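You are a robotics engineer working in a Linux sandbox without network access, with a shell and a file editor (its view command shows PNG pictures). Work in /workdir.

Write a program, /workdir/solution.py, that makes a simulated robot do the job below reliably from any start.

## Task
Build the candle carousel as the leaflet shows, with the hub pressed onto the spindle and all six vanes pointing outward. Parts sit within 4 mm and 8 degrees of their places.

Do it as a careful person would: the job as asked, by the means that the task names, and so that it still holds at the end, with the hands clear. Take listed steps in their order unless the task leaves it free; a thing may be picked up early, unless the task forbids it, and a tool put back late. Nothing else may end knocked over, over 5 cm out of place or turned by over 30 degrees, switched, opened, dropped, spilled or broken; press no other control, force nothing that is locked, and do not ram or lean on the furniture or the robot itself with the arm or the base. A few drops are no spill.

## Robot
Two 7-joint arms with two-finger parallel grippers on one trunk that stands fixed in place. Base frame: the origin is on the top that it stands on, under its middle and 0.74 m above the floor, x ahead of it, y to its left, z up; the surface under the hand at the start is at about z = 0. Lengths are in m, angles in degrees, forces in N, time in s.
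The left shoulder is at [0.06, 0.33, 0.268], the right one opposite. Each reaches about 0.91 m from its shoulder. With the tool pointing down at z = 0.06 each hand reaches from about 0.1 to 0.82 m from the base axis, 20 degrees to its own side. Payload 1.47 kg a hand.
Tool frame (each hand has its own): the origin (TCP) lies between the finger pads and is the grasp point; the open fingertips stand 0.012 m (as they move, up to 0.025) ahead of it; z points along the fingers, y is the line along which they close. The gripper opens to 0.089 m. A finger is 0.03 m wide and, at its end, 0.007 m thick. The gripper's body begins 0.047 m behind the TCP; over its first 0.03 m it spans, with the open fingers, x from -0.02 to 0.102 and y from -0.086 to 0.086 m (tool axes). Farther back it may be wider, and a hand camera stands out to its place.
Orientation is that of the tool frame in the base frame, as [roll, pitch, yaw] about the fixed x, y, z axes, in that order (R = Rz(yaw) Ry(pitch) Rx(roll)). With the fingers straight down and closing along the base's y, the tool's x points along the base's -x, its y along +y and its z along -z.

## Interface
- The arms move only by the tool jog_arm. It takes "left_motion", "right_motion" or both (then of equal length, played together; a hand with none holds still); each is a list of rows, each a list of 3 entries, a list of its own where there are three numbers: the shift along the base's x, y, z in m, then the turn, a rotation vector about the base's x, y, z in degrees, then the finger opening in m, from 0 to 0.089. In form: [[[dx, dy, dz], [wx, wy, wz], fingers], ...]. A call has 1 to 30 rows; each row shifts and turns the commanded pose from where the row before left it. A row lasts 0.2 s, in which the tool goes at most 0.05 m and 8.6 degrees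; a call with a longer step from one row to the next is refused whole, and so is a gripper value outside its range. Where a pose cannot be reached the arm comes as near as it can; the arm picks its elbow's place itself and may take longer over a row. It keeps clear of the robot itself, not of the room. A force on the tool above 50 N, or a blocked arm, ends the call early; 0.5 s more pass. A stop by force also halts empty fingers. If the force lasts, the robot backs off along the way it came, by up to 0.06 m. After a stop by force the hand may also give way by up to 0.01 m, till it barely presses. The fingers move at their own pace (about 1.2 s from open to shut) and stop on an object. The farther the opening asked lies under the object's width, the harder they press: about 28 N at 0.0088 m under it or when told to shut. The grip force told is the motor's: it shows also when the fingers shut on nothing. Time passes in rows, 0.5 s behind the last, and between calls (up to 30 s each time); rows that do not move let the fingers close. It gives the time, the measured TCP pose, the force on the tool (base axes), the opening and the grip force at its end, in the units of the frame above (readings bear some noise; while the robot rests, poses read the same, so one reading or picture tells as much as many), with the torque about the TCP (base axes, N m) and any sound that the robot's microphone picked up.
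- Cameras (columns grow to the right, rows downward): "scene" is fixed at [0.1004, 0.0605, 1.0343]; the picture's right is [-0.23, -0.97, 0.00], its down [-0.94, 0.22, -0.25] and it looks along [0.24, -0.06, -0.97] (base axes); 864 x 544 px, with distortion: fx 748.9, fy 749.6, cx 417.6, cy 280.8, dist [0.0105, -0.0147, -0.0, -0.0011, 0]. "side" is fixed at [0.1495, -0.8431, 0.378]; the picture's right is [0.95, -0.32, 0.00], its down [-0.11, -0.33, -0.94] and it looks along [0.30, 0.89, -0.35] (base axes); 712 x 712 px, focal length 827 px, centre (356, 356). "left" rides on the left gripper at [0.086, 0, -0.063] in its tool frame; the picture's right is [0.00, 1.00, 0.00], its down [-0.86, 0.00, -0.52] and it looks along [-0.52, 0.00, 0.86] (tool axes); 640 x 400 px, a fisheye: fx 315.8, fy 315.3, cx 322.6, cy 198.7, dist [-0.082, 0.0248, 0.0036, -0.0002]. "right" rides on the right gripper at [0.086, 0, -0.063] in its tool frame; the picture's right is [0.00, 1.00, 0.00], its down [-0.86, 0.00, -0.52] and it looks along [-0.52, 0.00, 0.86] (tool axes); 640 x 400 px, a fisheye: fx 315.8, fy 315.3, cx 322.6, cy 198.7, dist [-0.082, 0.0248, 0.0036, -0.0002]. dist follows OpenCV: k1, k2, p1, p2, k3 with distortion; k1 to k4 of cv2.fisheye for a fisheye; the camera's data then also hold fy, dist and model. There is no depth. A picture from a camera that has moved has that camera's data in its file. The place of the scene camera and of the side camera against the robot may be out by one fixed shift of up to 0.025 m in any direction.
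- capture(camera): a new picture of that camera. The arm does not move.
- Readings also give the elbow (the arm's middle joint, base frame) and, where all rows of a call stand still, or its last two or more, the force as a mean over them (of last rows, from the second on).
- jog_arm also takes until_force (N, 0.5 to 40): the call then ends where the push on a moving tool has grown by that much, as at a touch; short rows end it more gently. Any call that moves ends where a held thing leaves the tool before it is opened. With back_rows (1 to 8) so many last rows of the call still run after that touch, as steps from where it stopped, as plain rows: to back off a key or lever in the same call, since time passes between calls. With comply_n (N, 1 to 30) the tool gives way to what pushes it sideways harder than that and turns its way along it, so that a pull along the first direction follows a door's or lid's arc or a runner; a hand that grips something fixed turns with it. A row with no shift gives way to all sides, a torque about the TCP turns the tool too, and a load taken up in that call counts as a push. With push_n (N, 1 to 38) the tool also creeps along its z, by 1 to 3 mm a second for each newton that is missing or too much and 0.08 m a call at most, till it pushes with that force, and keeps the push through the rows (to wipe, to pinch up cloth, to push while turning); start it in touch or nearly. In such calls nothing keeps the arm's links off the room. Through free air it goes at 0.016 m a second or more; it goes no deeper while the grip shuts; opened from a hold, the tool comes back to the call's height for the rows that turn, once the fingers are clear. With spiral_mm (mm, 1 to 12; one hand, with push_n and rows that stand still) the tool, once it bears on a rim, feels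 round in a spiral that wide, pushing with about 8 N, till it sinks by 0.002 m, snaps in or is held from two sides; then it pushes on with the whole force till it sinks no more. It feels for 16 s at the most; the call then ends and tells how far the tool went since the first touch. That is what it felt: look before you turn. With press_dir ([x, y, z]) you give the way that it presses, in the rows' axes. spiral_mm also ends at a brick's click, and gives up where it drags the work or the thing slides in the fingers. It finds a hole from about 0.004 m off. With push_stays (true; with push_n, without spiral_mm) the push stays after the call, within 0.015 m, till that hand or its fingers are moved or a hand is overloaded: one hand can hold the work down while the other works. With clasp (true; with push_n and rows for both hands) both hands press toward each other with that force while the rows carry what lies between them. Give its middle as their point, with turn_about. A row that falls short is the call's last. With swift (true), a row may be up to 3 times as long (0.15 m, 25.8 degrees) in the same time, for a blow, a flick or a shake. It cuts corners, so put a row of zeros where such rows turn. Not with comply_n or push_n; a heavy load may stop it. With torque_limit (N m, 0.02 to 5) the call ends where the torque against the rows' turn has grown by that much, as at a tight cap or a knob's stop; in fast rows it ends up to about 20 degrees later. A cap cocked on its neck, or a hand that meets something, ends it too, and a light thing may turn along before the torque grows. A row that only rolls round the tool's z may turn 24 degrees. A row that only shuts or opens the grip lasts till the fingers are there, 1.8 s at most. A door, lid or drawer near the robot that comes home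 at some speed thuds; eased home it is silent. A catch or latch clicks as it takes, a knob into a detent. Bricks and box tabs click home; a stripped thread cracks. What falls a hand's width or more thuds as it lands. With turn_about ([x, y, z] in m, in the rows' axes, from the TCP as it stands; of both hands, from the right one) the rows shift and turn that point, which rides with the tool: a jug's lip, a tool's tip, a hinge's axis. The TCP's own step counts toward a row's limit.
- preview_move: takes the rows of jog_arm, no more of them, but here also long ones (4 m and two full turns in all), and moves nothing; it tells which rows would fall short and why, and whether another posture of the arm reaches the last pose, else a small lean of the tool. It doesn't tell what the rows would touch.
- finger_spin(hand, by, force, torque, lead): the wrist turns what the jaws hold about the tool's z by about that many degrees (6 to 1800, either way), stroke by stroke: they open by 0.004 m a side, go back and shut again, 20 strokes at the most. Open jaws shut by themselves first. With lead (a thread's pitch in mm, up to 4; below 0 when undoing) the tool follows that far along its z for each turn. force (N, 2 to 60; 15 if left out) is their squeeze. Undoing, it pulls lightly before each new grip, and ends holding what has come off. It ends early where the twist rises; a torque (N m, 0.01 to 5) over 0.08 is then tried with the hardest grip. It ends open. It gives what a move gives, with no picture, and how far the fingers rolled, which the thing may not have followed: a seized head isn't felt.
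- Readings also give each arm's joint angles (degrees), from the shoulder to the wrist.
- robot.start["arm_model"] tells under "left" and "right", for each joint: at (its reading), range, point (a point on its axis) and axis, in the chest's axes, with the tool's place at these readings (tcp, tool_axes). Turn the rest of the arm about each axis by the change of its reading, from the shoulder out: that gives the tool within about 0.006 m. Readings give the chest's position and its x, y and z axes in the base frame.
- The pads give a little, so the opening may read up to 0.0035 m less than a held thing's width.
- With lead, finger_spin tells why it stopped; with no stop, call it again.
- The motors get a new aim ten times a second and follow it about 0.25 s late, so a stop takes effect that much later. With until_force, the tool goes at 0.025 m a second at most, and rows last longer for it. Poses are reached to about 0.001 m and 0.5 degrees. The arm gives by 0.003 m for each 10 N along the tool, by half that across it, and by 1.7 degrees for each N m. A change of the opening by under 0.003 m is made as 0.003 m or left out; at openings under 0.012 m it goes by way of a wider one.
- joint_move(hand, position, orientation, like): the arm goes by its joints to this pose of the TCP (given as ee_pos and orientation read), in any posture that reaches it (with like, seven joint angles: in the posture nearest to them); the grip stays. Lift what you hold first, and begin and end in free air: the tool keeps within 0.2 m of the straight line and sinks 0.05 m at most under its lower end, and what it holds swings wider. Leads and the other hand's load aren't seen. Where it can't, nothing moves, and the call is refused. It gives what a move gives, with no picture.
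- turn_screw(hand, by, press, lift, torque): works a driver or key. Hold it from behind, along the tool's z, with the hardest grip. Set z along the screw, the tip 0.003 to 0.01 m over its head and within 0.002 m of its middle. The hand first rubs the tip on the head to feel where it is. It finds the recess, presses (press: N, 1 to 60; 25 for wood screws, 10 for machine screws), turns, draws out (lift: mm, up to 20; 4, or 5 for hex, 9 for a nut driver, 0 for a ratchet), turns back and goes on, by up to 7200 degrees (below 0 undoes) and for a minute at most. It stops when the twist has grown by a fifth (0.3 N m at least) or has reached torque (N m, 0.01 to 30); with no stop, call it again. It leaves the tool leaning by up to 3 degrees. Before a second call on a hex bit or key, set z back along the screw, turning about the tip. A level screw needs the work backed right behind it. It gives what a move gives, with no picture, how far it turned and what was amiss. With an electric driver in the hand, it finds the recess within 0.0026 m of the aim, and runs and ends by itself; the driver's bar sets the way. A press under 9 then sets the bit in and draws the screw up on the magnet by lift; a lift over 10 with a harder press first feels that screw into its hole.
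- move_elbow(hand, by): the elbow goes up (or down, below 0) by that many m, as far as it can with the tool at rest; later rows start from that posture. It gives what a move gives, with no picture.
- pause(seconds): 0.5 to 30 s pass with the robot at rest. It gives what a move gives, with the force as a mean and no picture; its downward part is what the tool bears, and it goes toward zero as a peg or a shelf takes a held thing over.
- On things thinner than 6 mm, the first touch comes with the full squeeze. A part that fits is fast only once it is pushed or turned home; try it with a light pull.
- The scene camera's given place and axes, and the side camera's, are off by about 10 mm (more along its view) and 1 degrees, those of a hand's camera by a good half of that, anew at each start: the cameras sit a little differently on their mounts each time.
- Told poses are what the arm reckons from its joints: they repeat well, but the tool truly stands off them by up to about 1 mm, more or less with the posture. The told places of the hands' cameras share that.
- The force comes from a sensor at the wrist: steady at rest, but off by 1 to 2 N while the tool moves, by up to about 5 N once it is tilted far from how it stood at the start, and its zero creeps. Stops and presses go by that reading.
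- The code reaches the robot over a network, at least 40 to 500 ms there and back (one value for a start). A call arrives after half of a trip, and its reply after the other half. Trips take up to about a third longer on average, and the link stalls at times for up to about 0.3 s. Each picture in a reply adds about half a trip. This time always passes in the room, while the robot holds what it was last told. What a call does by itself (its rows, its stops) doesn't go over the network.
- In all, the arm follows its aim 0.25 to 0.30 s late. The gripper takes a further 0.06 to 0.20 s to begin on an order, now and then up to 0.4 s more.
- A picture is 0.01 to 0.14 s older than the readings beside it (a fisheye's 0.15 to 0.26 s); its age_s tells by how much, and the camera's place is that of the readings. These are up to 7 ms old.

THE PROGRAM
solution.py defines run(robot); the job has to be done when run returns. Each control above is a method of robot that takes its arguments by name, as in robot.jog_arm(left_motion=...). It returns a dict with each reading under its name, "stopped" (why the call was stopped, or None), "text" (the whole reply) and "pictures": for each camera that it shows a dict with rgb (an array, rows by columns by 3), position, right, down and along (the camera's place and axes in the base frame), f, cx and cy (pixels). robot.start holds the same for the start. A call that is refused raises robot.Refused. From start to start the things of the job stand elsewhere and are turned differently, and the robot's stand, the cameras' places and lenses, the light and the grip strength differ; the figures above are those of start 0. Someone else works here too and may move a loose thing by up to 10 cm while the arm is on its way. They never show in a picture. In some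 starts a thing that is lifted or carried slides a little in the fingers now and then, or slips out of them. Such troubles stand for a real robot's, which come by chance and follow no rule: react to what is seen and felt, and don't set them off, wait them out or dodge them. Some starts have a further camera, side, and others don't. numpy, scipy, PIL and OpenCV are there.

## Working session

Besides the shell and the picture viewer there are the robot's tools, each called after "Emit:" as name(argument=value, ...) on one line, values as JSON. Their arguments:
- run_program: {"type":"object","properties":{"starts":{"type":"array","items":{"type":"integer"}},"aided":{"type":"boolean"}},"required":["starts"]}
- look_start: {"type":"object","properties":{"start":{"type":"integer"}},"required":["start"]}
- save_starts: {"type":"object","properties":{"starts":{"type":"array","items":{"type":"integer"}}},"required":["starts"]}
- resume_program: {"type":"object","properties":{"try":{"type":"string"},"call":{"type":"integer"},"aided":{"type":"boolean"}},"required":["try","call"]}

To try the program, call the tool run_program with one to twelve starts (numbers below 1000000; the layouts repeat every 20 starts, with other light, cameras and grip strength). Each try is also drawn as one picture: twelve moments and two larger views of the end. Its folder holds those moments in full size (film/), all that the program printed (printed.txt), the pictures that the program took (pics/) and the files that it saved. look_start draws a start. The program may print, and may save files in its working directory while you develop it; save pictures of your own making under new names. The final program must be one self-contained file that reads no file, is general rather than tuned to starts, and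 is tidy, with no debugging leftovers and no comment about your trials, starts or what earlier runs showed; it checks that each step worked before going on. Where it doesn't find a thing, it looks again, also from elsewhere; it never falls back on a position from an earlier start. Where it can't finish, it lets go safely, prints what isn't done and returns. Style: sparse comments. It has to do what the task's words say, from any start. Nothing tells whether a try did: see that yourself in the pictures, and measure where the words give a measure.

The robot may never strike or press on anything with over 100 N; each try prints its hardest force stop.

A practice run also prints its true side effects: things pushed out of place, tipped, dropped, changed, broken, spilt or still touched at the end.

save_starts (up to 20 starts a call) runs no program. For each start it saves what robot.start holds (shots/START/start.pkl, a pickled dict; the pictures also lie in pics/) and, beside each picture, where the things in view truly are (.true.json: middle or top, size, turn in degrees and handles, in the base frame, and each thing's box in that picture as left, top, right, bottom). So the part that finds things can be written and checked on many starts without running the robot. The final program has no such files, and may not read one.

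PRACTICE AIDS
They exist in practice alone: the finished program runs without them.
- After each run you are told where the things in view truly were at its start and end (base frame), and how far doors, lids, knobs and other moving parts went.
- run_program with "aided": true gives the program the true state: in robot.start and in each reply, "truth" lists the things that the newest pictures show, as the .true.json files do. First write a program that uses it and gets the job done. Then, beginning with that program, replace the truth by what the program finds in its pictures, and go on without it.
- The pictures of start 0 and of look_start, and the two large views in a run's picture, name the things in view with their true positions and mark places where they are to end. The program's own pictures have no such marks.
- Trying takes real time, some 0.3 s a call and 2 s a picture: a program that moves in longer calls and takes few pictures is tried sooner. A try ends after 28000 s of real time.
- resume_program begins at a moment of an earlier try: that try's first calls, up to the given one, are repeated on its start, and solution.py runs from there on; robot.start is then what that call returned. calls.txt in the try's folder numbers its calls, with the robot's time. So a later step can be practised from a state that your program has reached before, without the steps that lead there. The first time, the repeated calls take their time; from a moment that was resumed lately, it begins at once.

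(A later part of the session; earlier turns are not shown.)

```bash
cd /workdir; cat src/e_world.py src/d_arm.py
```

```text
# ---------------------------------------------------------------- what is on the table

TABLE, WIDE = ((0.04, -0.46), (0.53, 0.46)), ((0.03, -0.6), (0.62, 0.6))
# The trunk with its foot, the arms' columns and the far side of the table, where the leaflet stands.
KEEP_OUT = np.vstack([balls([[0, 0, z] for z in range(0, 700, 30)], 32),
                      balls([[x, y, z] for x, y in ((0, -15), (0, 15), (35, 0)) for z in (15, 55, 95)], 42),
                      balls([[60, y, z] for z in range(0, 330, 50) for y in (-330, 330)], 75),
                      balls([[585 + z / 2, y, z] for z in range(0, 250, 40) for y in range(-560, 561, 56)], 45)])


class Thing:
    """A part, at a pose in the frame of the part that carries it or else in the base frame."""

    def __init__(self, kind):
        self.kind, self.local, self.rest = kind, frame(), frame()
        self.seat, self.lost, self.fallen = None, True, False

    @property
    def support(self):
        return self.seat and self.seat.support

    @property
    def known(self):
        return not self.lost and (not self.support or self.support.known)

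    def lay(self, pose, seat=None, fallen=False):
        """Notes that the part rests at this pose, loose or on a seat."""
        self.seat, self.lost, self.fallen = seat, False, fallen
        self.put(pose)
        self.rest = self.local

    def lose(self):
        self.lay(self.pose)
        self.lost = True

    @property
    def pose(self):
        return self.support.pose @ self.local if self.support else self.local

    def put(self, pose):
        self.local = inverse(self.support.pose) @ pose if self.support else pose

    def settled(self):
        """The pose at which the part would rest in its present place."""
        axes = turn(swing(self.local[:3, :3] @ self.rest[2, :3], Z)) @ self.local[:3, :3]
        local = frame([*self.local[:2, 3], self.rest[2, 3]], axes)
        return self.support.pose @ local if self.support else local

    def room(self, pose=None):
        T = self.pose if pose is None else pose
        return np.column_stack([apply(T, self.kind.room[:, :3]), self.kind.room[:, 3]])


def middle(kind, pose):
    return apply(pose, kind.trail[:, :3].mean(axis=0))


def bottom(kind, pose):
    return float((apply(pose, kind.room[:, :3])[:, 2] - kind.room[:, 3]).min())


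def gap_between(a, b):
    """The least distance between two sets of balls."""
    return float((np.linalg.norm(a[:, None, :3] - b[None, :, :3], axis=2) - a[:, 3:] - b[:, 3]).min())


def overlap(eye, a, b):
    """The share of the balls a that another ball lies before or behind, seen from the eye."""
    (ua, ra), (ub, rb) = ((unit(s[:, :3] - eye), s[:, 3] / np.linalg.norm(s[:, :3] - eye, axis=1)) for s in (a, b))
    return float(np.mean((np.linalg.norm(ua[:, None] - ub, axis=2) < ra[:, None] + rb).any(axis=1)))


def clearance(tool, boxes, obstacles):
    """The least distance of the hand's boxes from a set of balls."""
    points = apply(inverse(tool), obstacles[:, :3])
    outside = np.maximum(boxes[:, None, 0] - points, points - boxes[:, None, 1]).clip(0)
    return float((np.linalg.norm(outside, axis=2) - obstacles[:, 3]).min())


def headroom(tool, boxes, obstacles):
    """The least clearance of the hand as it comes straight down from above everything to 6 cm over a pose."""
    lowered = np.vstack([obstacles - [0, 0, h, 0] for h in np.arange(0.06, 0.27, 0.025)])
    return clearance(tool, boxes, lowered[lowered[:, 2] > tool[2, 3] - 0.05])


def lowest(tool, boxes):
    """The height of the lowest corner of the hand's boxes."""
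    return float((boxes * tool[2, :3]).min(axis=1).sum(axis=1).min() + tool[2, 3])


def set_down(kind, pinch):
    """The tool pose that lays a pinched part at the origin, turned as nearly as the table allows to its first
    fall, and by how many degrees it stays short of that."""
    fall = kind.falls[0]
    tilt, yaw = split(fall @ pinch)
    for share in np.linspace(1, 0, 26):
        tool = tool_at(np.zeros(3), yaw, share * tilt)
        pose = tool @ inverse(pinch)
        part, hand = bottom(kind, pose), lowest(tool, hand_boxes(kind.opening))
        if part < hand + 7 * MM:
            break
    return frame([*-middle(kind, pose)[:2], 1.5 * MM - min(part, hand)]) @ tool, np.linalg.norm(swing(pose[2, :3], fall[2, :3]))


def match(kind, pose, shots, spread, others=(), reaches=(6, 4, 2.5, 2)):
    """Fits a standing part near a pose; the others' solids may hide it."""
    back = inverse(pose)
    fit = Fit([(shot, lambda x, shot=shot: shot.view @ shifted(pose, x), kind.outline,
                kind.solids + placed(shot.fingers + list(others), back)) for shot in shots], spread, reaches=reaches)
    fit.pose = shifted(pose, fit.x)
    return fit


def match_held(kind, grip, shot, others):
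    """Fits a part between the fingers: where it was in the tool's frame, unless it has clearly slid from there."""
    view, down = shot.view @ shot.tool, -shot.tool[2, :3] * [1, 0, 1]
    pivot = frame(Z * (fingertip(shot.gap) - 5) * MM, turn(swing(Z, down)))

    def slid(x):
        return pivot @ nudge(x) @ inverse(pivot) @ grip

    def solids(x):
        return kind.solids + placed(shot.fingers + others, inverse(shot.tool @ slid(x)))

    def attempt(x, spread):
        fit = Fit([(shot, lambda x: view @ slid(x), kind.outline, solids(x))], spread, x)
        fit.pose = slid(fit.x)
        return fit

    best = firm = attempt(np.zeros(6), (0.6, 0.15, 0.6, 0.25, 0.4, 0.3))
    eye = inverse(view @ grip)[:3, 3]
    rows = kind.outline(eye)
    rows = rows[~hidden(eye, rows[:, :3], solids(np.zeros(6)))]
    for side, pitch, least, share in kind.slides:
        slides = np.array([[x, 0, z, 0, a, 0] for x in side * np.arange(-2.6, 3, 1.3) for z in range(-16, 21, 2)
                           for a in pitch * np.arange(-2.4, 2.5, 0.4) if (side > 1 or abs(x) < 0.1) and a >= least], float)
        starts = [best.x, *slides[likeliest(shot, rows, [view @ slid(x) for x in slides], 3)]]
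        fit = max((attempt(x, (side, 0.15, 8, 0.25, pitch, 0.3)) for x in starts),
                  key=lambda fit: (fit.x[4] > least, fit.merit()))
        if fit.x[4] > least and fit.count >= best.count and fit.faults <= best.faults - 2.5 - share * len(best.good):
            best = fit
    best.slid = best is not firm
    return best


def told_mount(shots):
    """Where the robot takes the camera to sit on the tool, apart from a steady offset of the arm's readings."""
    rows = np.vstack([np.hstack([shot.reading[:3, :3], np.eye(3)]) for shot in shots] + [0.3 * np.eye(6)[3:]])
    places = np.r_[np.concatenate([shot.told[:3, 3] - shot.reading[:3, 3] for shot in shots]), np.zeros(3)]
    axes = Rotation.from_matrix([shot.reading[:3, :3].T @ shot.told[:3, :3] for shot in shots]).mean().as_matrix()
    return frame(np.linalg.lstsq(rows, places, rcond=None)[0][:3], axes)


def finger_view(shot):
    rows = finger_outline(shot.gap)
    return shot, lambda x: inverse(MOUNT @ nudge(x)) @ frame(np.array(x[-3:]) * MM + X * 0.4 * MM), lambda eye: rows, []


def fix_by_fingers(shot):
    """How the camera sits on its mount, roughly, from where it sees the fingers."""
    across, along = np.arange(-13.5, 13.6, 1.5), np.arange(-32, 33, 4)
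    shifts = np.array([[x, y, z, 0, 0, 0, 0, 0, 0] for z in along for x in across for y in across])
    best = likeliest(shot, finger_outline(shot.gap), [frame(-x[:3] * MM) @ inverse(MOUNT) for x in shifts], 4)
    fits = [Fit([finger_view(shot)], [10, 10, 20, 0.3, 0.3, 0.3, 0, 0, 0], shifts[i], (4, 3, 2, 2)) for i in best]
    return max(fits, key=lambda fit: fit.count)


def fix_by_base(shots, base, rough):
    """How the camera sits on its mount, from the fingers and the carousel's base seen from several sides."""
    views = [(shot, lambda x, shot=shot: inverse(shot.tool @ MOUNT @ nudge(x)) @ shifted(base, x[6:12]), Base.outline,
              Base.solids + placed(shot.fingers, inverse(base))) for shot in shots]
    spread = [10, 10, 20, 0.7, 0.7, 0.7, 5, 5, 0.2, 0.05, 0.05, 3, 0.2, 0.05, 0.2]
    return Fit(views + [finger_view(shot) for shot in shots], spread, np.r_[rough[:6], np.zeros(9)], (8, 6, 4, 2.5, 2, 2))


# ---------------------------------------------------------------- the arms

class Trouble(Exception):
    """A move or a step did not go as planned."""


class NoWay(Trouble):
    """A move was not begun, as the arm cannot make it."""


def split(T):
    """A tool's turn as its lean from straight down (a rotation vector) and its yaw."""
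    tilt = swing(-Z, T[:3, 2])
    return tilt, heading(turn(-tilt) @ -T[:3, 0])


def tool_at(position, yaw, tilt=(0, 0, 0)):
    return frame(position, turn(tilt) @ turn(Z * yaw) @ DOWN)


def backed(T, distance):
    """A tool pose drawn back as steeply upward as the fingers allow around a part."""
    return frame(unit(Z - T[2, 1] * T[:3, 1]) * distance) @ T


def viewpoint(target, distance, yaw, slope):
    """The tool pose whose camera looks at a target along a heading, sloping so far from straight down."""
    axes = turn(Z * yaw) @ turn(Y * (22 - slope)) @ DOWN
    return frame(target - distance * turn(Z * yaw) @ turn(Y * -slope) @ -Z - axes @ MOUNT[:3, 3], axes)


class Arm:
    def __init__(self, robot, side):
        self.robot, self.side, self.sign = robot, side, 1 if side == 'left' else -1
        self.shoulder = np.array([0.06, 0.33 * self.sign, 0.268])
        self.home = tool_at([0.39, 0.48 * self.sign, 0.36], 130 * self.sign)
        self.told_mount, self.fix, self.slack, self.calibrated = MOUNT, frame(), np.zeros(6), False
        self.load, self.grip, self.taken, self.heard = None, None, None, ''
        self.read(robot.start)
        self.opening, self.aim = min(self.gap, 89), self.reading

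    def read(self, reply):
        axes = Rotation.from_euler('xyz', reply[self.side + '_orientation'], degrees=True).as_matrix()
        self.reading = frame(reply[self.side + '_ee_pos'], axes)
        self.gap = reply[self.side + '_finger_gap'] / MM
        self.force = np.array(reply[self.side + '_wrist_force'])
        self.joints = reply[self.side + '_joint angles']
        self.heard += str(reply.get('heard') or '')

    @property
    def pose(self):
        return shifted(self.reading, self.slack)

    def look(self):
        shot = Shot(self.robot.capture(camera=self.side)['pictures'][self.side], self.reading, self.gap)
        shot.correct(self.told_mount, self.fix)
        self.slack = offset(self.reading, shot.tool)
        return shot

    def wrist(self, T):
        return apply(T, Z * -0.247) - self.shoulder

    def links(self, T):
        """Balls about the wrist joint, which swings with the elbow beside the tool's axis, and about the lower forearm."""
        ahead = unit(self.wrist(T) * [1, 1, 0])
        beside = 76 * unit(np.cross(np.cross(Z, ahead), T[:3, 2]))
        points = [turn(T[:3, 2] * a) @ beside for a in (0, -55, 55)] + [beside + (Z - ahead) * step for step in (50, 100)]
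        return balls(points + (self.shoulder + self.wrist(T)) / MM, 65)

    def room(self, T, boxes, obstacles):
        """How near the hand and the forearm come to the obstacles. The arm itself keeps its links off the robot."""
        return min(clearance(T, boxes, obstacles), gap_between(self.links(T), obstacles[obstacles[:, 0] > 0.1]))

    def twist(self, T):
        """About how far the last joint is wound, from 0 to 360 degrees."""
        return self.sign * (split(T)[1] - heading(self.wrist(T))) % 360

    def strain(self, T):
        """Zero for an easy pose, one at the edge of the arm's reach."""
        wrist = self.wrist(T)
        reach = np.linalg.norm(wrist)
        return max(0, (0.30 - reach) / 0.07, (reach - 0.58) / 0.08, (0.05 - wrist[0]) / 0.07, (abs(self.twist(T) - 180) - 120) / 46)

    def between(self, A, B, step=0.04):
        """Poses from A to B, with the hand turning the way that its last joint allows."""
        (tilt_a, yaw_a), (tilt_b, yaw_b) = split(A), split(B)
        yaw = wrap(yaw_b - yaw_a)
        if abs(yaw) > 25:
            yaw = self.sign * (self.twist(B) - self.twist(A)) + wrap(heading(self.wrist(B)) - heading(self.wrist(A)))
        roll = abs(yaw) + abs(np.radians(np.cross(tilt_a, tilt_b)[2])) / 2
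        count = int(np.ceil(max(apart(A, B) / step, np.hypot(roll, np.linalg.norm(tilt_b - tilt_a)) / 8, 1)))
        return [tool_at(A[:3, 3] + s * (B[:3, 3] - A[:3, 3]), yaw_a + s * yaw, tilt_a + s * (tilt_b - tilt_a))
                for s in np.arange(1, count + 1) / count]

    def path(self, keys):
        return [T for A, B in zip(keys, keys[1:]) if np.abs(offset(A, B)).max() > 0.1 for T in self.between(A, B) + [B]]

    def rows(self, poses):
        goals = [shifted(T, -self.slack) for T in poses]
        return [[(B[:3, 3] - A[:3, 3]).tolist(), turn_of(B[:3, :3] @ A[:3, :3].T).tolist(), float(self.opening * MM)]
                for A, B in zip([self.aim] + goals, goals)]

    def reaches(self, keys):
        """Whether the arm could go on from its present posture through these poses."""
        poses = self.path(keys) or keys
        rows = self.rows(poses[::-int(np.ceil(len(poses) / 30))][::-1])
        return 'fall short' not in self.robot.preview_move(**{self.side + '_motion': rows})['text']

    def play(self, poses, **options):
        """Goes through the poses; true if a force that was asked for ended the move."""
        rows = self.rows(poses)
        for first in range(0, len(rows), 30):
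            reply = self.robot.jog_arm(**{self.side + '_motion': rows[first:first + 30]}, **options)
            self.read(reply)
            goal = shifted(poses[:first + 30][-1], -self.slack)
            miss = offset(goal, self.reading)
            if reply['stopped'] or 'out of reach' in reply['text'] and np.abs(miss).max() > 2:
                self.aim = self.reading
                if 'as much as was asked' in (reply['stopped'] or ''):
                    return True
                raise Trouble(reply['stopped'] or f'the {self.side} arm fell short')
        # The arm rests a little off its aim each time, so only part of a small miss is corrected.
        share = 0 if options or np.linalg.norm(self.force) > 2.5 else 0.4 if np.abs(miss).max() < 1.8 else 1
        self.aim = shifted(goal, share * miss)
        return False

    @property
    def aimed(self):
        return shifted(self.aim, self.slack)

    def go(self, goal, step=0.04):
        self.play(self.between(self.aimed, goal, step) + [goal])

    def feel(self, goal, force, step=1.5 * MM):
        return self.play(self.between(self.aimed, goal, step), until_force=force)

    def rise(self, height):
        """Goes straight up as far as it can; true if that takes it well over the carousel's height."""
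        with contextlib.suppress(Trouble):
            self.go(raised(self.aimed, height - self.aimed[2, 3]), 0.02)
        return self.pose[2, 3] > 0.35

    def open(self, opening):
        self.opening = opening
        self.play([self.aimed])

    def wait(self, seconds):
        self.read(self.robot.pause(seconds=seconds))

    def grips(self, kind):
        return max(0.35 * kind.width, kind.squeeze + 0.7) < self.gap < kind.width + 1.5

    def contorted(self):
        """Whether the shoulder or the wrist has wandered far toward its stop."""
        return max(abs(self.joints[2]), abs(self.joints[4])) > 75

    def ease(self):
        if abs(self.joints[2]) > 35:
            self.read(self.robot.move_elbow(hand=self.side, by=0.3))
        if self.contorted():
            with contextlib.suppress(self.robot.Refused):
                self.unwind()

    def unwind(self):
        """Goes home by the joints, high over everything, and ends in an easy posture."""
        over = raised(self.home, 0.1)
        if not self.rise(over[2, 3]):
            raise Trouble(f'the {self.side} arm cannot rise')
        angles = Rotation.from_matrix(over[:3, :3]).as_euler('xyz', degrees=True)
        self.read(self.robot.joint_move(hand=self.side, position=over[:3, 3].tolist(), orientation=angles.tolist(),
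                                        like=[-20, -22, 0, 117, 0, 85, -72]))
        self.aim = self.reading
        self.go(self.home)
```

```bash
cd /workdir; cat tr.sh; W=220 ./tr.sh 029_start167 | tail -n 110 | cut -c1-220
```

```text
#!/bin/bash
# tr.sh run [pattern]: compact trace
grep -v capture /workdir/runs/$1/trace.txt | sed -E 's/ q\[[^]]*\]//; s/ +/ /g; s/until_force/uf/; s/stopped in row ([0-9]+) \([a-z]+ hand\): the force on the tool changed.*/FELT row \1/; s/\[ /[/g' | grep -E "${2:-.}" | cut -c1-${W:-200}
 seated taper: score 0.78 n 91 x [0.15 0.34 1.32 -0.3 0.44 0. ] [311.35 -59.43 23.32] yaw -127.2 lean [-0.26 0.42] [0.15 0.34 1.32 -0.3 0.44 -0. ] TRUE[0.6 0.8 1.3] yaw 143.0 tilt 0
 seated taper: score 0.81 n 79 x [0.54 -0.29 1.18 -0.71 -0.36 0. ] [426.78 -74.7 23.2 ] yaw 52.8 lean [-0.67 -0.38] [0.54 -0.29 1.18 -0.71 -0.36 0. ] TRUE[0.5 -0.2 1.2] yaw -38.0 tilt 0
 seated taper: score 0.75 n 86 x [0.49 -0.22 -0.31 -0.27 0.35 0. ] [441.37 40.41 21.81] yaw 68.1 lean [-0.23 0.34] [0.49 -0.22 -0.31 -0.27 0.35 -0. ] TRUE[1.6 -0.4 -0.2] yaw -22.0 tilt 0
 wheel 2 [0.19 0.91 -0. ] [0.2 0.18 0.17 0.17 0.19 0.19 0.2 0.17 0.16 0.18 0.17 0.23 0.42 0.73 0.98 1.28 1.36 0.96 0.47 0.21 0.18 0.17 0.18 0.2 0.23 0.25 0.26 0.27 0.26 0.24]
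 seated hub: score 0.15 n 56 x [0.59 0.69 -1.67 1.91 0.03 -13.59] [376.77 -8.11 201.39] yaw 4.2 lean [1.94 -0.23] [0.78 1.6 -1.67 1.89 -0.21 0.01] TRUE[-0.3 0.2 -1.1] yaw -104.0 tilt 0
 seated vane: score 0.79 n 229 x [2.12 -0.65 -0.96 -2.18 2.26 -2.06] [396.38 -3.65 226.11] yaw 15.7 lean [-2.1 2.28] [2.12 -0.65 -0.96 -2.18 2.26 -2.06] TRUE[1.6 -0.2 0.3] yaw 16.0 tilt 3
 seated vane: score 0.84 n 244 x [2.28 0.4 -0.69 -2.83 0.32 -2.56] [382.46 10.15 226.38] yaw 75.3 lean [-2.77 0.37] [2.28 0.4 -0.69 -2.83 0.32 -2.56] TRUE[1.2 0.6 0.6] yaw 76.0 tilt 3
 seated vane: score 0.88 n 253 x [1.63 0.81 -0.82 -1.31 -2.16 -2.24] [363.72 4.75 226.24] yaw 135.6 lean [-1.31 -2.15] [1.63 0.81 -0.82 -1.31 -2.16 -2.24] TRUE[0.9 0.9 -0.3] yaw 136.0 tilt 3
 seated vane: score 0.70 n 202 x [0.45 0.73 -0.63 1.15 -1.9 -2.14] [358.53 -13.91 226.42] yaw -164.3 lean [1.16 -1.94] [0.45 0.73 -0.63 1.15 -1.9 -2.14] TRUE[-0.7 -0.3 0.1] yaw -164.0 tilt 2
 seated vane: score 0.80 n 228 x [0.64 -0.22 -0.52 2.43 0.95 -2.19] [372.81 -27.61 226.53] yaw -104.4 lean [2.5 0.88] [0.64 -0.22 -0.52 2.43 0.95 -2.19] TRUE[0.4 -0.2 0.2] yaw -104.0 tilt 3
 seated vane: score 0.83 n 240 x [1.63 -0.82 -0.54 0.84 3.16 -2.14] [391.89 -22.39 226.51] yaw -44.4 lean [0.94 3.13] [1.63 -0.82 -0.54 0.84 3.16 -2.14] TRUE[1.8 -0.5 0.6] yaw -44.0 tilt 3
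Setback: a taper is not on its seat
 #725 t1266 jog l 4r p[439.8 55.1 360.2] o[-179.8 20. 45.1] F[0.6 -0.8 -0.6] gap 88.8/0 e0.56 
 #727 t1269 jog l 7r p[305.5 30.7 331.6] o[-179.8 -7.1 80. ] F[0.4 -0.6 -0.6] gap 88.4/0 e0.56 
 #730 t1272 jog l 10r p[349.7 212.5 325.1] o[179.9 0.1 10. ] F[0.6 -0.7 -0.5] gap 88.4/0 e0.54 
 #733 t1276 jog l 13r p[345.1 213.4 322.9] o[179.9 3. -80.3] F[0.6 -0.8 -0.4] gap 88.8/0 e0.53 
 #736 t1280 jog l 10r p[292. 208.9 326.2] o[-179.8 0.1 -145.1] F[0.6 -0.6 -0.5] gap 88.8/0 e0.48 
 #739 t1284 jog l 13r p[390.3 481.3 360.4] o[-179.8 0. -49.9] F[0.4 -0.4 -0.3] gap 88.8/0 e0.52 
 #740 t1286 mov l 0r {'hand': 'left', 'by': 0.3} p[390.1 479.7 359.5] o[-179.9 0.1 -50. ] F[0.1 -0.4 -0.5] gap 88.4/0 e0.56 left hand out of reach, approached as far as the arm can: row 1
 #742 t1291 jog r 18r p[304.7 -30. 334.1] o[179.9 -6.7 -80.1] F[0.3 -0.5 -0.7] gap 88.8/0 e0.42 
 #745 t1294 jog r 10r p[349.3 -212.5 326.1] o[-179.9 0.1 -10.3] F[0.2 -0.1 -0.5] gap 88.8/0 e0.50 
 #748 t1298 jog r 13r p[344.3 -212.6 323. ] o[-179.8 3.1 80.1] F[0.4 -0.4 -0.7] gap 88.8/0 e0.53 
 #751 t1302 jog r 10r p[291.6 -209.4 326.4] o[-179.9 -0.2 145.1] F[0.2 -0.2 -0.6] gap 88.8/0 e0.51 
 base: score 0.61 n 120 x [0.1 -0.15 0.1 -0. 0.01 -0.02] [376.15 -9.7 0.1 ] yaw 82.7 lean [-0. 0.01] TRUE[1.2 -0.7 0.1] yaw -97.0 tilt 0
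 #754 t1305 jog r 8r p[310.9 54.9 316. ] o[179.8 19.8 135. ] F[0.3 -0.2 -1.1] gap 88.8/0 e0.56 
 #757 t1312 jog r 25r p[440.7 -75. 316. ] o[179.9 20.1 -45.2] F[0.1 -0.2 -0.3] gap 88.8/0 e0.56 
 #760 t1316 jog r 14r p[389.8 -481.2 360.1] o[-179.9 -0.1 49.9] F[0. 0. -0.9] gap 88.8/0 e0.56 
 #762 t1320 jog l 15r p[296.8 -56.2 315.7] o[-179.8 20. -150. ] F[0.6 -0.8 -0.4] gap 88.4/0 e0.56 
 #765 t1327 jog l 26r p[439.2 53.7 315.4] o[-180. 20.2 45. ] F[0.4 -0.8 -0.5] gap 88.4/0 e0.56 
 base: score 0.61 n 389 x [-0.16 0.02 -0.29 0.07 -0.04 0.05] [375.99 -9.68 -0.29] yaw 82.8 lean [0.07 -0.04] TRUE[1. -0.7 -0.3] yaw -97.0 tilt 0
 seated pillar: score 0.81 n 152 x [0.06 0.11 -0.17 -0.06 0.03 0. ] [368.58 -70.74 6.46] yaw -52.2 lean [0.01 -0.01] [0.39 0.45 -0.17 -0.06 0.03 -0. ] TRUE[0.6 0.2 -1. ] yaw -142.0 tilt 0
 seated pillar: score 0.78 n 135 x [0.14 -0.05 -0.07 -0.22 0.01 0. ] [384.28 52. 6.71] yaw -51.9 lean [-0.16 -0.03] [0.49 0.18 -0.07 -0.22 0.01 -0. ] TRUE[1.2 0.2 -0.8] yaw -142.0 tilt 0
 seated spindle: score 0.74 n 141 x [0.25 -0.12 1.61 -0.5 0.31 0. ] [376.16 -10.04 7.31] yaw -52.1 lean [-0.43 0.27] [0.17 -0.36 1.61 -0.5 0.31 -0. ] TRUE[0.7 -0.2 1.3] yaw -143.0 tilt 0
 seated bridge: score 0.61 n 79 x [0.38 -1.07 -0.03 0.56 -0.29 0.17] [376.26 -10.94 165.68] yaw -97.1 lean [0.63 -0.33] [0.38 -1.07 -0.03 0.56 -0.29 0.17] TRUE[0.2 -2. -0.3] yaw -97.0 tilt 0
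 seated taper: score 0.67 n 85 x [-0.32 -0.18 5.07 -1.26 0.3 0. ] [325.43 54.94 26.82] yaw 82.8 lean [-1.19 0.26] [-0.32 -0.18 5.07 -1.26 0.3 -0. ] TRUE[0.6 -0.2 4.8] yaw 172.0 tilt 0
 seated taper: score 0.75 n 84 x [0.11 0.5 0.69 -0.22 0.61 0. ] [311.27 -59.43 22.29] yaw -127.2 lean [-0.15 0.57] [0.11 0.5 0.69 -0.22 0.61 -0. ] TRUE[0.7 0.7 0.3] yaw 143.0 tilt 0
 seated taper: score 0.70 n 68 x [0.75 0.27 0.37 -0.35 -0.27 0. ] [426.95 -74.25 22.03] yaw 52.8 lean [-0.28 -0.31] [0.75 0.27 0.37 -0.35 -0.27 -0. ] TRUE[0.7 -0.1 0. ] yaw -38.0 tilt 0
 seated taper: score 0.80 n 85 x [0.16 0.09 -0.65 -0.31 0.97 0. ] [440.95 40.61 21.16] yaw 68.1 lean [-0.24 0.93] [0.16 0.09 -0.65 -0.31 0.97 -0. ] TRUE[1.6 -0.2 -0.8] yaw -22.0 tilt 0
 wheel 0 [0.5 0.84 -0. ] [0.18 0.17 0.17 0.18 0.17 0.17 0.16 0.17 0.18 0.16 0.21 0.44 0.76 1.01 1.41 1.5 1.07 0.43 0.19 0.17 0.17 0.19 0.23 0.25 0.25 0.26 0.26 0.25 0.23 0.21]
 seated hub: score 0.23 n 79 x [1.14 0.78 -0.9 0.47 -0.8 -3.26] [377.5 -8.31 201.8 ] yaw 14.6 lean [0.51 -0.85] [1.65 1.61 -0.9 0.44 -0.81 0. ] TRUE[0.2 0.5 -0.7] yaw -104.0 tilt 0
 seated vane: score 0.78 n 227 x [2.09 -0.52 -0.88 -2.36 2.03 -1.97] [396.52 -3.81 225.84] yaw 15.8 lean [-2.26 2.03] [2.09 -0.52 -0.88 -2.36 2.03 -1.97] TRUE[1.7 -0.2 0.2] yaw 16.0 tilt 3
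 seated vane: score 0.83 n 242 x [2.01 0.61 -0.37 -2.95 0.16 -2.51] [382.35 10.08 226.37] yaw 75.3 lean [-2.88 0.18] [2.01 0.61 -0.37 -2.95 0.16 -2.51] TRUE[1. 0.5 0.5] yaw 76.0 tilt 3
 seated vane: score 0.87 n 250 x [1.29 1.26 -0.43 -1.68 -1.9 -2.18] [363.55 4.9 226.28] yaw 135.7 lean [-1.65 -1.91] [1.29 1.26 -0.43 -1.68 -1.9 -2.18] TRUE[0.7 1. -0.3] yaw 136.0 tilt 3
 seated vane: score 0.78 n 226 x [-0. 0.62 -0.31 0.73 -1.88 -2.12] [358.26 -14.32 226.38] yaw -164.3 lean [0.77 -1.94] [-0. 0.62 -0.31 0.73 -1.88 -2.12] TRUE[-1. -0.8 0.1] yaw -164.0 tilt 2
 seated vane: score 0.82 n 233 x [0.47 -0.08 -0.29 2.49 1.09 -2.25] [372.81 -27.77 226.39] yaw -104.4 lean [2.58 1. ] [0.47 -0.08 -0.29 2.49 1.09 -2.25] TRUE[0.4 -0.3 -0. ] yaw -104.0 tilt 3
 seated vane: score 0.77 n 223 x [1.57 -0.72 -0.32 1.01 2.86 -1.99] [392. -22.58 226.38] yaw -44.2 lean [1.13 2.8 ] [1.57 -0.72 -0.32 1.01 2.86 -1.99] TRUE[2. -0.6 0.5] yaw -44.0 tilt 3
 trace taper: score 0.54 n 101 x [-0.86 -0.39 -1.56 0.39 -1.15 -0.32] [328.41 56.87 100.09] yaw -127.3 lean [-4.31 11.72] TRUE[-4.7 -2.1 -1. ] yaw 172.0 tilt 0
 #768 t1343 jog l 11r p[319.9 56.9 203.5] o[179.9 3. 90.3] F[0.4 -1. -0.1] gap 88.8/0 e0.52 
 #771 t1349 jog l 19r p[322.8 52.9 204.5] o[179.9 3.3 -0.3] F[0.4 -0.7 -0.5] gap 88.8/0 e0.56 
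 #774 t1355 jog l 23r p[324.7 41. 242.8] o[-175.3 2.1 -120.1] F[0. -0.3 3.2] gap 89.2/1 e0.56 stops so far: 1, the hardest at 59 N stopped in row 23 (left hand): the force on the tool passed its limit at 59 N (the readin
Setback: stopped in row 23 (left hand): the force on the tool passed its limit at 59 N (the readings are from after the stop); the commanded pose is now the measured one
 #775 t1357 jog l 7r p[324.4 42.1 359.2] o[-176. 2.3 -120. ] F[0.7 -0.7 -0.5] gap 88.8/0 e0.56 stops so far: 1, the hardest at 59 N
 #777 t1364 jog l 27r p[303.3 31.3 333. ] o[179.6 -7. 80.1] F[0.6 -0.8 -0.7] gap 88.4/0 e0.52 stops so far: 1, the hardest at 59 N
 #780 t1367 jog l 10r p[349.2 213.7 325.8] o[-179.9 0.2 10.2] F[0.5 -0.8 -0.5] gap 88.8/0 e0.54 stops so far: 1, the hardest at 59 N
 #783 t1371 jog l 13r p[344.6 213.3 322.7] o[179.7 2.8 -80.2] F[0.5 -0.8 -0.5] gap 88.8/0 e0.54 stops so far: 1, the hardest at 59 N
 #786 t1375 jog l 10r p[291.3 209. 326.3] o[179.8 0. -145.2] F[0.6 -0.8 -0.4] gap 88.8/0 e0.52 stops so far: 1, the hardest at 59 N
 #789 t1379 jog l 13r p[389.8 480.5 359.1] o[179.8 0.3 -50.2] F[0.3 -0.9 -0.5] gap 88.8/0 e0.56 stops so far: 1, the hardest at 59 N
 #791 t1384 jog r 18r p[305.1 -30.1 333.2] o[179.8 -6.8 -80.2] F[0.4 -0.4 -1. ] gap 88.8/0 e0.40 stops so far: 1, the hardest at 59 N
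 #794 t1387 jog r 10r p[349. -212.2 326.2] o[-179.7 0.1 -10. ] F[0.5 -0.4 -0.7] gap 88.8/0 e0.49 stops so far: 1, the hardest at 59 N
 #797 t1391 jog r 13r p[344.3 -213.6 322.6] o[179.9 2.6 80.2] F[0.5 -0.3 -0.7] gap 88.8/0 e0.53 stops so far: 1, the hardest at 59 N
 #800 t1395 jog r 10r p[290.9 -210. 326.3] o[180. 0.2 144.9] F[0.5 -0.3 -0.6] gap 88.8/0 e0.51 stops so far: 1, the hardest at 59 N
 base: score 0.67 n 135 x [0.18 0.24 -0.38 -0.01 0.02 -0.04] [376.17 -9.43 -0.38] yaw 82.7 lean [-0.01 0.02] TRUE[1.2 -0.4 -0.4] yaw -97.0 tilt 0
 #803 t1398 jog r 8r p[310.8 55.2 316.1] o[179.8 19.7 135. ] F[0.2 -0.1 -0.9] gap 88.8/0 e0.56 stops so far: 1, the hardest at 59 N
 #806 t1404 jog r 25r p[440.6 -75. 315.4] o[-179.9 20.2 -45.1] F[0.2 0. -0.2] gap 88.8/0 e0.56 stops so far: 1, the hardest at 59 N
 #809 t1409 jog r 14r p[389.3 -481.4 359.3] o[-179.5 0.1 49.8] F[0.4 -0.1 -0.8] gap 88.8/0 e0.56 stops so far: 1, the hardest at 59 N
 #811 t1413 jog l 15r p[297.3 -55.6 314.7] o[-180. 20. -149.8] F[0.4 -0.7 -0.7] gap 88.8/0 e0.56 stops so far: 1, the hardest at 59 N
 #814 t1420 jog l 26r p[440.3 54.9 314.8] o[-179.9 20. 45.1] F[0.5 -0.7 -0.7] gap 88.8/0 e0.56 stops so far: 1, the hardest at 59 N
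 base: score 0.60 n 384 x [-0.11 0.05 -0.28 0.09 0.02 0.05] [376.06 -9.38 -0.28] yaw 82.8 lean [0.09 0.02] TRUE[1.1 -0.4 -0.3] yaw -97.0 tilt 0
 seated pillar: score 0.83 n 155 x [0.02 -0.05 -0.38 -0.16 -0.2 0. ] [368.69 -70.49 6.26] yaw -52.2 lean [-0.07 -0.19] [0.41 0.4 -0.38 -0.16 -0.2 -0. ] TRUE[0.4 0.6 -1.2] yaw -142.0 tilt 0
 seated pillar: score 0.76 n 132 x [0.06 -0.13 -0.11 -0.2 -0.18 0. ] [384.4 52.17 6.71] yaw -51.9 lean [-0.12 -0.16] [0.55 0.05 -0.11 -0.2 -0.18 -0. ] TRUE[1.1 0.3 -0.8] yaw -142.0 tilt 0
 seated spindle: score 0.71 n 136 x [-0.17 0.05 1.48 -0.76 0.68 0. ] [376.07 -9.69 7.2 ] yaw -52.1 lean [-0.68 0.7 ] [0.01 -0.31 1.48 -0.76 0.68 -0. ] TRUE[1.4 0.6 1.2] yaw -142.0 tilt 0
 seated bridge: score 0.60 n 78 x [0.24 -1.11 -0.3 0.26 -0.74 -0.11] [376.35 -10.73 165.42] yaw -97.3 lean [0.34 -0.73] [0.24 -1.11 -0.3 0.26 -0.74 -0.11] TRUE[0.3 -1.8 -0.6] yaw -97.0 tilt 0
 seated taper: score 0.71 n 85 x [-0.34 -0.07 1.14 -0.74 0.11 0. ] [325.48 55.32 22.97] yaw 82.8 lean [-0.66 0.12] [-0.34 -0.07 1.14 -0.74 0.11 0. ] TRUE[0.6 -0.2 1. ] yaw 172.0 tilt 0
 seated taper: score 0.81 n 91 x [0.25 0.95 1.37 0.13 0.25 0. ] [311.51 -58.7 23.03] yaw -127.2 lean [0.21 0.27] [0.25 0.95 1.37 0.13 0.25 0. ] TRUE[0.7 1.1 1. ] yaw 143.0 tilt 0
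 seated taper: score 0.84 n 78 x [0.86 0.45 1.23 -0.02 -0.39 0. ] [427.18 -73.77 22.84] yaw 52.8 lean [0.07 -0.38] [0.86 0.45 1.23 -0.02 -0.39 -0. ] TRUE[0.9 0.2 0.8] yaw -38.0 tilt 0
 seated taper: score 0.84 n 92 x [0.42 -0.13 -0.41 -0.17 0.57 0. ] [441.29 40.7 21.37] yaw 68.1 lean [-0.09 0.59] [0.42 -0.13 -0.41 -0.17 0.57 -0. ] TRUE[1.7 -0.2 -0.6] yaw -22.0 tilt 0
 wheel 0 [-0.24 0.9 -0. ] [0.2 0.18 0.19 0.19 0.19 0.2 0.18 0.15 0.13 0.14 0.18 0.38 0.68 0.93 1.26 1.39 1.12 0.59 0.23 0.19 0.18 0.18 0.19 0.22 0.24 0.26 0.27 0.27 0.26 0.25]
 seated hub: score 0.18 n 62 x [0.51 0.03 -1.88 1.27 -0.13 -7.86] [376.39 -8.75 200.85] yaw 10.0 lean [1.34 -0.22] [0.27 0.93 -1.88 1.26 -0.23 0. ] TRUE[-0.7 -0.2 -1.7] yaw -104.0 tilt 0
 seated vane: score 0.77 n 224 x [2.26 -0.71 -0.7 -2.43 1.96 -1.5 ] [396.24 -3.69 226.02] yaw 16.3 lean [-2.32 2. ] [2.26 -0.71 -0.7 -2.43 1.96 -1.5 ] TRUE[1.3 0.2 0.4] yaw 16.0 tilt 3
 seated vane: score 0.84 n 244 x [2.34 -0.16 -0.39 -2.8 -0.13 -1.91] [382.23 9.59 226.36] yaw 75.9 lean [-2.71 -0.07] [2.34 -0.16 -0.39 -2.8 -0.13 -1.91] TRUE[1.4 1.2 -0.3] yaw 76.0 tilt 3
 seated vane: score 0.93 n 267 x [1.57 0.19 -0.48 -1.04 -2.31 -1.61] [363.38 4.12 226.27] yaw 136.2 lean [-0.98 -2.28] [1.57 0.19 -0.48 -1.04 -2.31 -1.61] TRUE[0.2 0.9 -0.2] yaw 136.0 tilt 3
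 seated vane: score 0.72 n 208 x [0.62 0.02 -0.39 1.39 -2.15 -1.78] [358.43 -14.63 226.33] yaw -163.9 lean [1.45 -2.16] [0.62 0.02 -0.39 1.39 -2.15 -1.78] TRUE[-0.7 0.6 -0.3] yaw -164.0 tilt 3
 seated vane: score 0.85 n 242 x [0.75 -0.75 -0.37 2.7 1.23 -1.57] [372.65 -28.15 226.33] yaw -103.7 lean [2.81 1.2 ] [0.75 -0.75 -0.37 2.7 1.23 -1.57] TRUE[0.7 -0.8 -0.2] yaw -104.0 tilt 3
 seated vane: score 0.80 n 231 x [1.81 -1.28 -0.47 1.03 2.97 -1.51] [391.79 -22.85 226.23] yaw -43.7 lean [1.15 2.97] [1.81 -1.28 -0.47 1.03 2.97 -1.51] TRUE[1. -0.6 0.3] yaw -44.0 tilt 3
CHECKPOINT 816
 #818 t1424 jog l 2r p[440.1 54.8 314.8] o[-179.9 19.9 45. ] F[0.6 -1. -0.7] gap 88.8/0 e0.56 stops so far: 1, the hardest at 59 N
 #821 t1431 jog l 26r p[297.7 -55.2 315.4] o[179.8 20.1 -150.1] F[0.7 -0.9 -0.5] gap 88.8/0 e0.56 stops so far: 1, the hardest at 59 N
 #824 t1435 jog l 15r p[390.3 480.2 360.6] o[-180. 0. -49.9] F[0.5 -1. -0.6] gap 88.8/0 e0.56 stops so far: 1, the hardest at 59 N
 #826 t1440 jog r 15r p[311. 53.2 315. ] o[-180. 19.6 135.1] F[0.3 0.1 -0.8] gap 88.8/0 e0.52 stops so far: 1, the hardest at 59 N
 #829 t1446 jog r 25r p[440.8 -73.5 314.8] o[179.9 20.4 -44.9] F[0.3 0. -0.1] gap 88.8/0 e0.50 stops so far: 1, the hardest at 59 N
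 base: score 0.65 n 404 x [0.01 -0.17 -0.3 0.06 0.02 -0.01] [376.07 -9.55 -0.3 ] yaw 82.8 lean [0.06 0.02] TRUE[1.1 -0.6 -0.3] yaw -97.0 tilt 0
 seated pillar: score 0.83 n 154 x [-0.1 -0.08 -0.55 -0.12 -0.13 0. ] [368.59 -70.75 6.09] yaw -52.2 lean [-0.05 -0.11] [0.31 0.32 -0.55 -0.12 -0.13 -0. ] TRUE[0.4 0.3 -1.4] yaw -142.0 tilt 0
 seated pillar: score 0.77 n 136 x [-0.07 0.1 -0.1 -0.18 -0.18 0. ] [384.35 52.1 6.67] yaw -51.9 lean [-0.11 -0.16] [0.48 0.15 -0.1 -0.18 -0.18 -0. ] TRUE[1.1 0.3 -0.8] yaw -142.0 tilt 0
 seated spindle: score 0.72 n 137 x [-0.13 0.05 1.45 -0.63 0.7 0. ] [375.95 -9.81 7.15] yaw -52.1 lean [-0.57 0.73] [-0.12 -0.26 1.45 -0.63 0.7 0. ] TRUE[1.3 0.3 1.1] yaw -142.0 tilt 0
 seated bridge: score 0.59 n 76 x [0.22 -0.97 -0.24 0.25 -1.03 -0.01] [376.36 -10.71 165.46] yaw -97.2 lean [0.32 -1.01] [0.22 -0.97 -0.24 0.25 -1.03 -0.01] TRUE[0.3 -1.7 -0.5] yaw -97.0 tilt 0
 seated taper: score 0.65 n 72 x [-0.13 0.14 -0.38 -0.5 -0.4 0. ] [325.72 55.38 21.41] yaw 82.8 lean [-0.44 -0.37] [-0.13 0.14 -0.38 -0.5 -0.4 0. ] TRUE[0.5 -0.3 -0.6] yaw 172.0 tilt 0
 seated taper: score 0.83 n 92 x [0.22 0.72 -2.54 0.02 0.06 0. ] [311.49 -59.08 19.13] yaw -127.2 lean [0.08 0.08] [0.22 0.72 -2.54 0.02 0.06 0. ] TRUE[0.5 0.9 -2.9] yaw 143.0 tilt 0
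 seated taper: score 0.79 n 77 x [0.5 0.12 0.99 -0.33 -0.21 0. ] [426.8 -74.27 22.59] yaw 52.8 lean [-0.26 -0.18] [0.5 0.12 0.99 -0.33 -0.21 0. ] TRUE[0.7 -0.1 0.6] yaw -38.0 tilt 0
 seated taper: score 0.82 n 84 x [-0.03 0.31 -0.92 0.14 0.77 0. ] [440.86 40.96 20.8 ] yaw 68.1 lean [0.2 0.8] [-0.03 0.31 -0.92 0.14 0.77 -0. ] TRUE[1.4 -0.2 -1.2] yaw -22.0 tilt 0
 wheel 0 [-0.2 0.78 -0. ] [0.21 0.19 0.19 0.2 0.2 0.21 0.19 0.15 0.14 0.14 0.17 0.36 0.69 0.95 1.24 1.38 1.09 0.61 0.22 0.18 0.17 0.17 0.18 0.22 0.24 0.26 0.28 0.28 0.26 0.25]
 seated hub: score 0.14 n 55 x [0.58 0.52 -1.43 1.37 0.13 -5.88] [376.54 -8.47 201.27] yaw 12.0 lean [1.44 0.08] [0.39 1.3 -1.43 1.38 0.05 0. ] TRUE[-0.4 0. -1.2] yaw -104.0 tilt 0
 seated vane: score 0.78 n 227 x [2.16 -0.77 -0.64 -2.26 2.11 -1.27] [396.21 -3.96 226.05] yaw 16.5 lean [-2.17 2.16] [2.16 -0.77 -0.64 -2.26 2.11 -1.27] TRUE[1.3 0.1 0.3] yaw 16.0 tilt 3
 seated vane: score 0.85 n 247 x [2.25 0.02 -0.4 -2.7 -0.06 -1.92] [382.22 9.58 226.32] yaw 75.9 lean [-2.64 0.01] [2.25 0.02 -0.4 -2.7 -0.06 -1.92] TRUE[1.4 1.2 -0.3] yaw 76.0 tilt 3
 seated vane: score 0.92 n 266 x [1.4 0.3 -0.51 -0.93 -2.34 -1.63] [363.28 4.03 226.21] yaw 136.2 lean [-0.9 -2.3] [1.4 0.3 -0.51 -0.93 -2.34 -1.63] TRUE[0.1 0.8 -0.2] yaw 136.0 tilt 3
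 seated vane: score 0.73 n 210 x [0.68 -0.05 -0.43 1.05 -2.25 -1.84] [358.57 -14.9 226.27] yaw -164.0 lean [1.08 -2.24] [0.68 -0.05 -0.43 1.05 -2.25 -1.84] TRUE[-0.6 0.4 -0.3] yaw -164.0 tilt 3
 seated vane: score 0.85 n 241 x [0.81 -0.88 -0.2 2.85 1.17 -1.6 ] [372.78 -28.47 226.48] yaw -103.8 lean [2.93 1.16] [0.81 -0.88 -0.2 2.85 1.17 -1.6 ] TRUE[0.8 -1.1 -0.2] yaw -104.0 tilt 3
 seated vane: score 0.82 n 238 x [1.62 -1.27 -0.53 0.94 3.08 -1.43] [391.67 -23.04 226.15] yaw -43.6 lean [1.04 3.09] [1.62 -1.27 -0.53 0.94 3.08 -1.43] TRUE[1. -0.7 0.2] yaw -44.0 tilt 3
 #831 t1449 jog r 4r p[440.7 -74.2 360.2] o[180. 20.3 -44.9] F[0.3 -0.1 -0.3] gap 88.8/0 e0.51 stops so far: 1, the hardest at 59 N
 #833 t1453 jog r 14r p[390.5 -480.1 359.9] o[-179.9 -0.2 50.2] F[0.3 0. -0.8] gap 88.8/0 e0.55 stops so far: 1, the hardest at 59 N
The carousel is built.
```

```bash
cd /workdir; cat dev/t25.py; cat dev/ed.py; ls runs/029_start167 | head -30; sed -n 1,170p dev/shim.py
```

```text
"""Final review offline: python3 t25.py run state lastcall"""
from kit import *
g=env(True); run=sys.argv[1]; R=Run(g,run); last=int(sys.argv[2])
st=max((int(f.split('_')[-1][:-4]),f) for f in glob.glob(f'/workdir/runs/{run}/state_*.pkl') if int(f.split('_')[-1][:-4])<last)[1]
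job=g['Job'](Replay(run)); g['restore'](job,st)
shots=[R.shot(n) for n,(name,kw,r) in enumerate(R.log) if name=='capture' and n<=last][-4:]
g['dbg']=lambda *a:None; job.recheck(job.base,shots); job.find_wheel(job.seats[8],shots)
for s,t in zip(job.seats[-6:],job.all(g['Vane'])): t.lay(s.pose,s)
for i,t in enumerate(job.all(g['Taper'])):
    f=job.fit(t,shots,g['SEATED'][t.kind]); f2=job.fit(t,shots,(.5,.5,.2,2,2,0)); print(i,f.x,f.count,f.faults,f2.x,f2.count,f2.faults); g['_S']['n']=i; g['overlay'](f,'t')
def edit(p, *pairs):
    p='/workdir/'+p; s=open(p).read()
    for a,b in pairs:
        assert s.count(a)==1,(p,a,s.count(a))
        s=s.replace(a,b)
    open(p,'w').write(s)
def between(p,a,b,new):
    p='/workdir/'+p; s=open(p).read(); i=s.index(a); j=s.index(b,i) if b else len(s); open(p,'w').write(s[:i]+new+s[j:])
calls.txt
film
film.png
fits
log.pkl
pics
printed.txt
solution.py
state_232.pkl
state_288.pkl
state_346.pkl
state_410.pkl
state_442.pkl
state_466.pkl
state_488.pkl
state_510.pkl
state_533.pkl
state_573.pkl
state_587.pkl
state_607.pkl
state_627.pkl
state_647.pkl
state_667.pkl
state_687.pkl
state_708.pkl
state_816.pkl
trace.txt


# ================= development only =================
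import os, pickle, time, traceback
np.set_printoptions(precision=2, suppress=True, linewidth=220)
_S = dict(n=0, pic=0, fit=0, t=0.0, log=[], truth={})


def _p(T):
    return f'{T[:3, 3] / MM} yaw {heading(T[:3, 0]):.1f} lean {swing(Z, T[:3, 2] * np.sign(T[2, 2]))[:2]}'


class Logged:
    def __init__(self, robot):
        self.robot, self.start, self.Refused = robot, robot.start, robot.Refused
        Logged.last = self
        _S['log'].append(('start', {}, self.strip(robot.start)))

    def strip(self, r):
        for t in r.get('truth') or []:
            _S['truth'].setdefault(t['name'], {})
        if r.get('truth'):
            _S['last_truth'] = r['truth']
        r = dict(r)
        r['pictures'] = {k: dict(v, rgb=cv2.imencode('.png', v['rgb'], [cv2.IMWRITE_PNG_COMPRESSION, 1])[1]) for k, v in (r.get('pictures') or {}).items()}
        return r

    def __getattr__(self, name):
        def call(**kw):
            r = getattr(self.robot, name)(**kw)
            _S['n'] += 1
            _S['log'].append((name, kw, self.strip(r)))
            side = 'left' if 'left_motion' in kw or kw.get('hand') == 'left' else 'right'
            if name == 'capture':
                _S['pic'] += 1
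                print(f"  #{_S['n']} capture {kw['camera']}")
            elif name == 'pause':
                pass
            elif name == 'preview_move':
                'fall short' in r['text'] and print(f"  #{_S['n']} preview {r['text'][:200]}")
            else:
                rows = kw.get(side + '_motion', [])
                opts = {k: v for k, v in kw.items() if 'motion' not in k}
                extra = [l for l in r['text'].split('\n') if not l.startswith(('left_', 'right_', 'time', 'chest')) and 'joints allow' not in l]
                print(f"  #{_S['n']} t{r['time']:.0f} {name[:3]} {side[0]} {len(rows)}r {opts or ''} p{np.array(r[side + '_ee_pos']) / MM} o{np.array(r[side + '_orientation'])}"
                      f" F{np.array(r[side + '_wrist_force'])} gap {r[side + '_finger_gap'] / MM:.1f}/{r[side + '_grasp_force']:.0f} q{np.round(r[side + '_joint angles']).astype(int)} e{r[side + '_elbow'][2]:.2f} {' '.join(extra)[:400]}")
            return r
        return call


def overlay(fit, tag):
    ims = []
    for (shot, place, shape, solids), (pts, found, normal, trust) in zip(fit.views, fit.marks):
        if not len(pts):
            continue
        at = shot.project(apply(place(fit.x), pts))
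        lo = np.clip(at.min(0) - 25, 0, None).astype(int); hi = np.minimum(at.max(0) + 25, [640, 400]).astype(int)
        k = min(6.0, 640 / max(hi[0] - lo[0], 1), 560 / max(hi[1] - lo[1], 1))
        im = cv2.resize(np.clip(shot.rgb[lo[1]:hi[1], lo[0]:hi[0]] * 1.25, 0, 255).astype(np.uint8), None, fx=k, fy=k, interpolation=cv2.INTER_CUBIC)
        miss = np.sum((at - found) * normal, axis=1)
        for a, m, t in zip(at, miss, trust):
            c = (0, 255, 0) if abs(m) < 1 and t > 0.3 else (255, 0, 0) if t > 0.3 else (60, 120, 255)
            cv2.circle(im, tuple(np.round(((a - lo + 0.5) * k - 0.5) * 16).astype(int)), 22, c, -1, cv2.LINE_AA, 4)
        ims.append(im)
    if ims:
        h = max(i.shape[0] for i in ims)
        im = np.hstack([np.pad(i, ((0, h - i.shape[0]), (0, 4), (0, 0))) for i in ims[-4:]])
        os.makedirs('fits', exist_ok=True)
        cv2.imwrite(f"fits/{_S['n']:03d}_{tag}.jpg", im[..., ::-1], [cv2.IMWRITE_JPEG_QUALITY, 88])


def dbg(tag, fit=None, *more):
    if isinstance(fit, Fit):
        print(f'    {tag}: score {fit.score:.2f} n {fit.count} x {fit.x}', _p(fit.pose) if hasattr(fit, 'pose') and not tag.startswith(('held', 'slid')) else '', *more)
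        overlay(fit, tag.replace(' ', '_'))
    else:
        print('    ' + tag, *[_p(m) if isinstance(m, np.ndarray) and m.shape == (4, 4) else m for m in ((fit,) + more if fit is not None else more)])


NAMES = dict(base='carousel base', pillar='pillar', taper='beeswax taper', spindle='tree spindle', bridge='top bridge', hub='vane hub', vane='vane')
MIDDLE = dict(base=(0, 0, 20), pillar=(0, 0, 88.5), taper=(0, 0, 40), spindle=(0, 0, 110), bridge=(0, 0, 6), hub=(0, 0, 20.5), vane=(46, 0, 0.4))


def true_error(kind, pose):
    if not _S.get('last_truth'):
        return ''
    c = apply(pose, np.array(MIDDLE[kind.name]) * MM)
    t = min((t for t in _S['last_truth'] if t['name'] == NAMES[kind.name]), key=lambda t: np.linalg.norm(c - t['centre']))
    return f"TRUE{np.round((c - t['centre']) / MM, 1)} yaw {t['yaw']} tilt {t['tilt']}"


def checkpoint(job):
    job.robot.pause(seconds=0.5)
    arms = [{k: v for k, v in a.__dict__.items() if k not in ('robot', 'load')} for a in job.arms]
    things = [dict(t.__dict__, kind=None, seat=job.seats.index(t.seat) if t.seat else None) for t in job.things]
    pickle.dump((things, arms, (job.presses, job.snapped, job.racks)), open(f"state_{_S['n']}.pkl", 'wb'))
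    print(f"CHECKPOINT {_S['n']}")


def restore(job, path):
    path = min(path.split(','), key=lambda p: sum(np.abs(np.array(d['joints']) - a.joints).sum() for a, d in zip(job.arms, pickle.load(open(p, 'rb'))[1])))
    things, arms, more = pickle.load(open(path, 'rb'))
    job.presses, job.snapped, job.racks = more
    for t, d in zip(job.things, things):
        t.__dict__.update(d, kind=t.kind, seat=None if d['seat'] is None else job.seats[d['seat']])
    for a, d in zip(job.arms, arms):
        a.__dict__.update({k: v for k, v in d.items() if k != 'home'})
        a.read(job.robot.start); a.aim = a.reading
    _S['n'] = int(path.split('_')[-1][:-4])


def inject():
    mount, play = Job.mount, Arm.play
    state = {}

    def mounting(job, seats):
        if 'rng' not in state:
            rng = state['rng'] = np.random.default_rng(int(abs(job.robot.start['left_ee_pos'][0]) * 1e5) + len(DROP))
            groups = dict(p=[0, 1], s=[2], b=[3], t=[4, 5, 6, 7], h=[8], v=range(9, 15), x=[0, 1, 2, 2], y=[3, 8, 8])
            state['chosen'] = {int(rng.choice(groups[c])) for c in DROP}
        k = 15 - len(job.empty())
        state['armed'] = k if k in state['chosen'] else None
        return mount(job, seats)

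    def playing(arm, poses, **options):
        if arm.load and state.get('armed') is not None and len(poses) > 6 and not options:
            state['chosen'].discard(state['armed']); state['armed'] = None
            n = min(int(state['rng'].integers(3, 12)), len(poses) - 1)
            rows = arm.rows(poses[:n + 3])
            arm.opening = arm.load.kind.width + 8
            for row in rows[n:]:
                row[2] = arm.opening * MM
            arm.read(arm.robot.jog_arm(**{arm.side + '_motion': rows})); arm.aim = arm.reading
            raise Trouble('DEV DROP ' + arm.load.kind.name)
        return play(arm, poses, **options)
    Job.mount, Arm.play = mounting, playing


def halt(mishaps):
    if mishaps >= int(STOP or 99):
        raise RuntimeError('dev stop')


_run = run
import builtins
_out = []


def print(*a):
    text = ' '.join(str(x) for x in a)
    _out.append(text)
    if REPLAY or not text.startswith(('  ', 'CHECK')):
        builtins.print(text)


def run(robot):
    t0 = time.time(); c0 = time.process_time()
    DROP and inject()
    try:
        _run(Logged(robot))
    except Exception:
        print(traceback.format_exc().strip().split('\n')[-1]); _out.append(traceback.format_exc())
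        if not REPLAY:
            lg = Logged.last
            lg.pause(seconds=1.5); lg.capture(camera='scene'); lg.capture(camera='left'); lg.capture(camera='right')
    finally:
        if not REPLAY:
            pickle.dump(_S['log'], open('log.pkl', 'wb'))
            open('trace.txt', 'w').write('\n'.join(_out) + '\n')
        print(f"calls {_S['n']} pics {_S['pic']} wall {time.time() - t0:.0f} cpu {time.process_time() - c0:.0f}")
```

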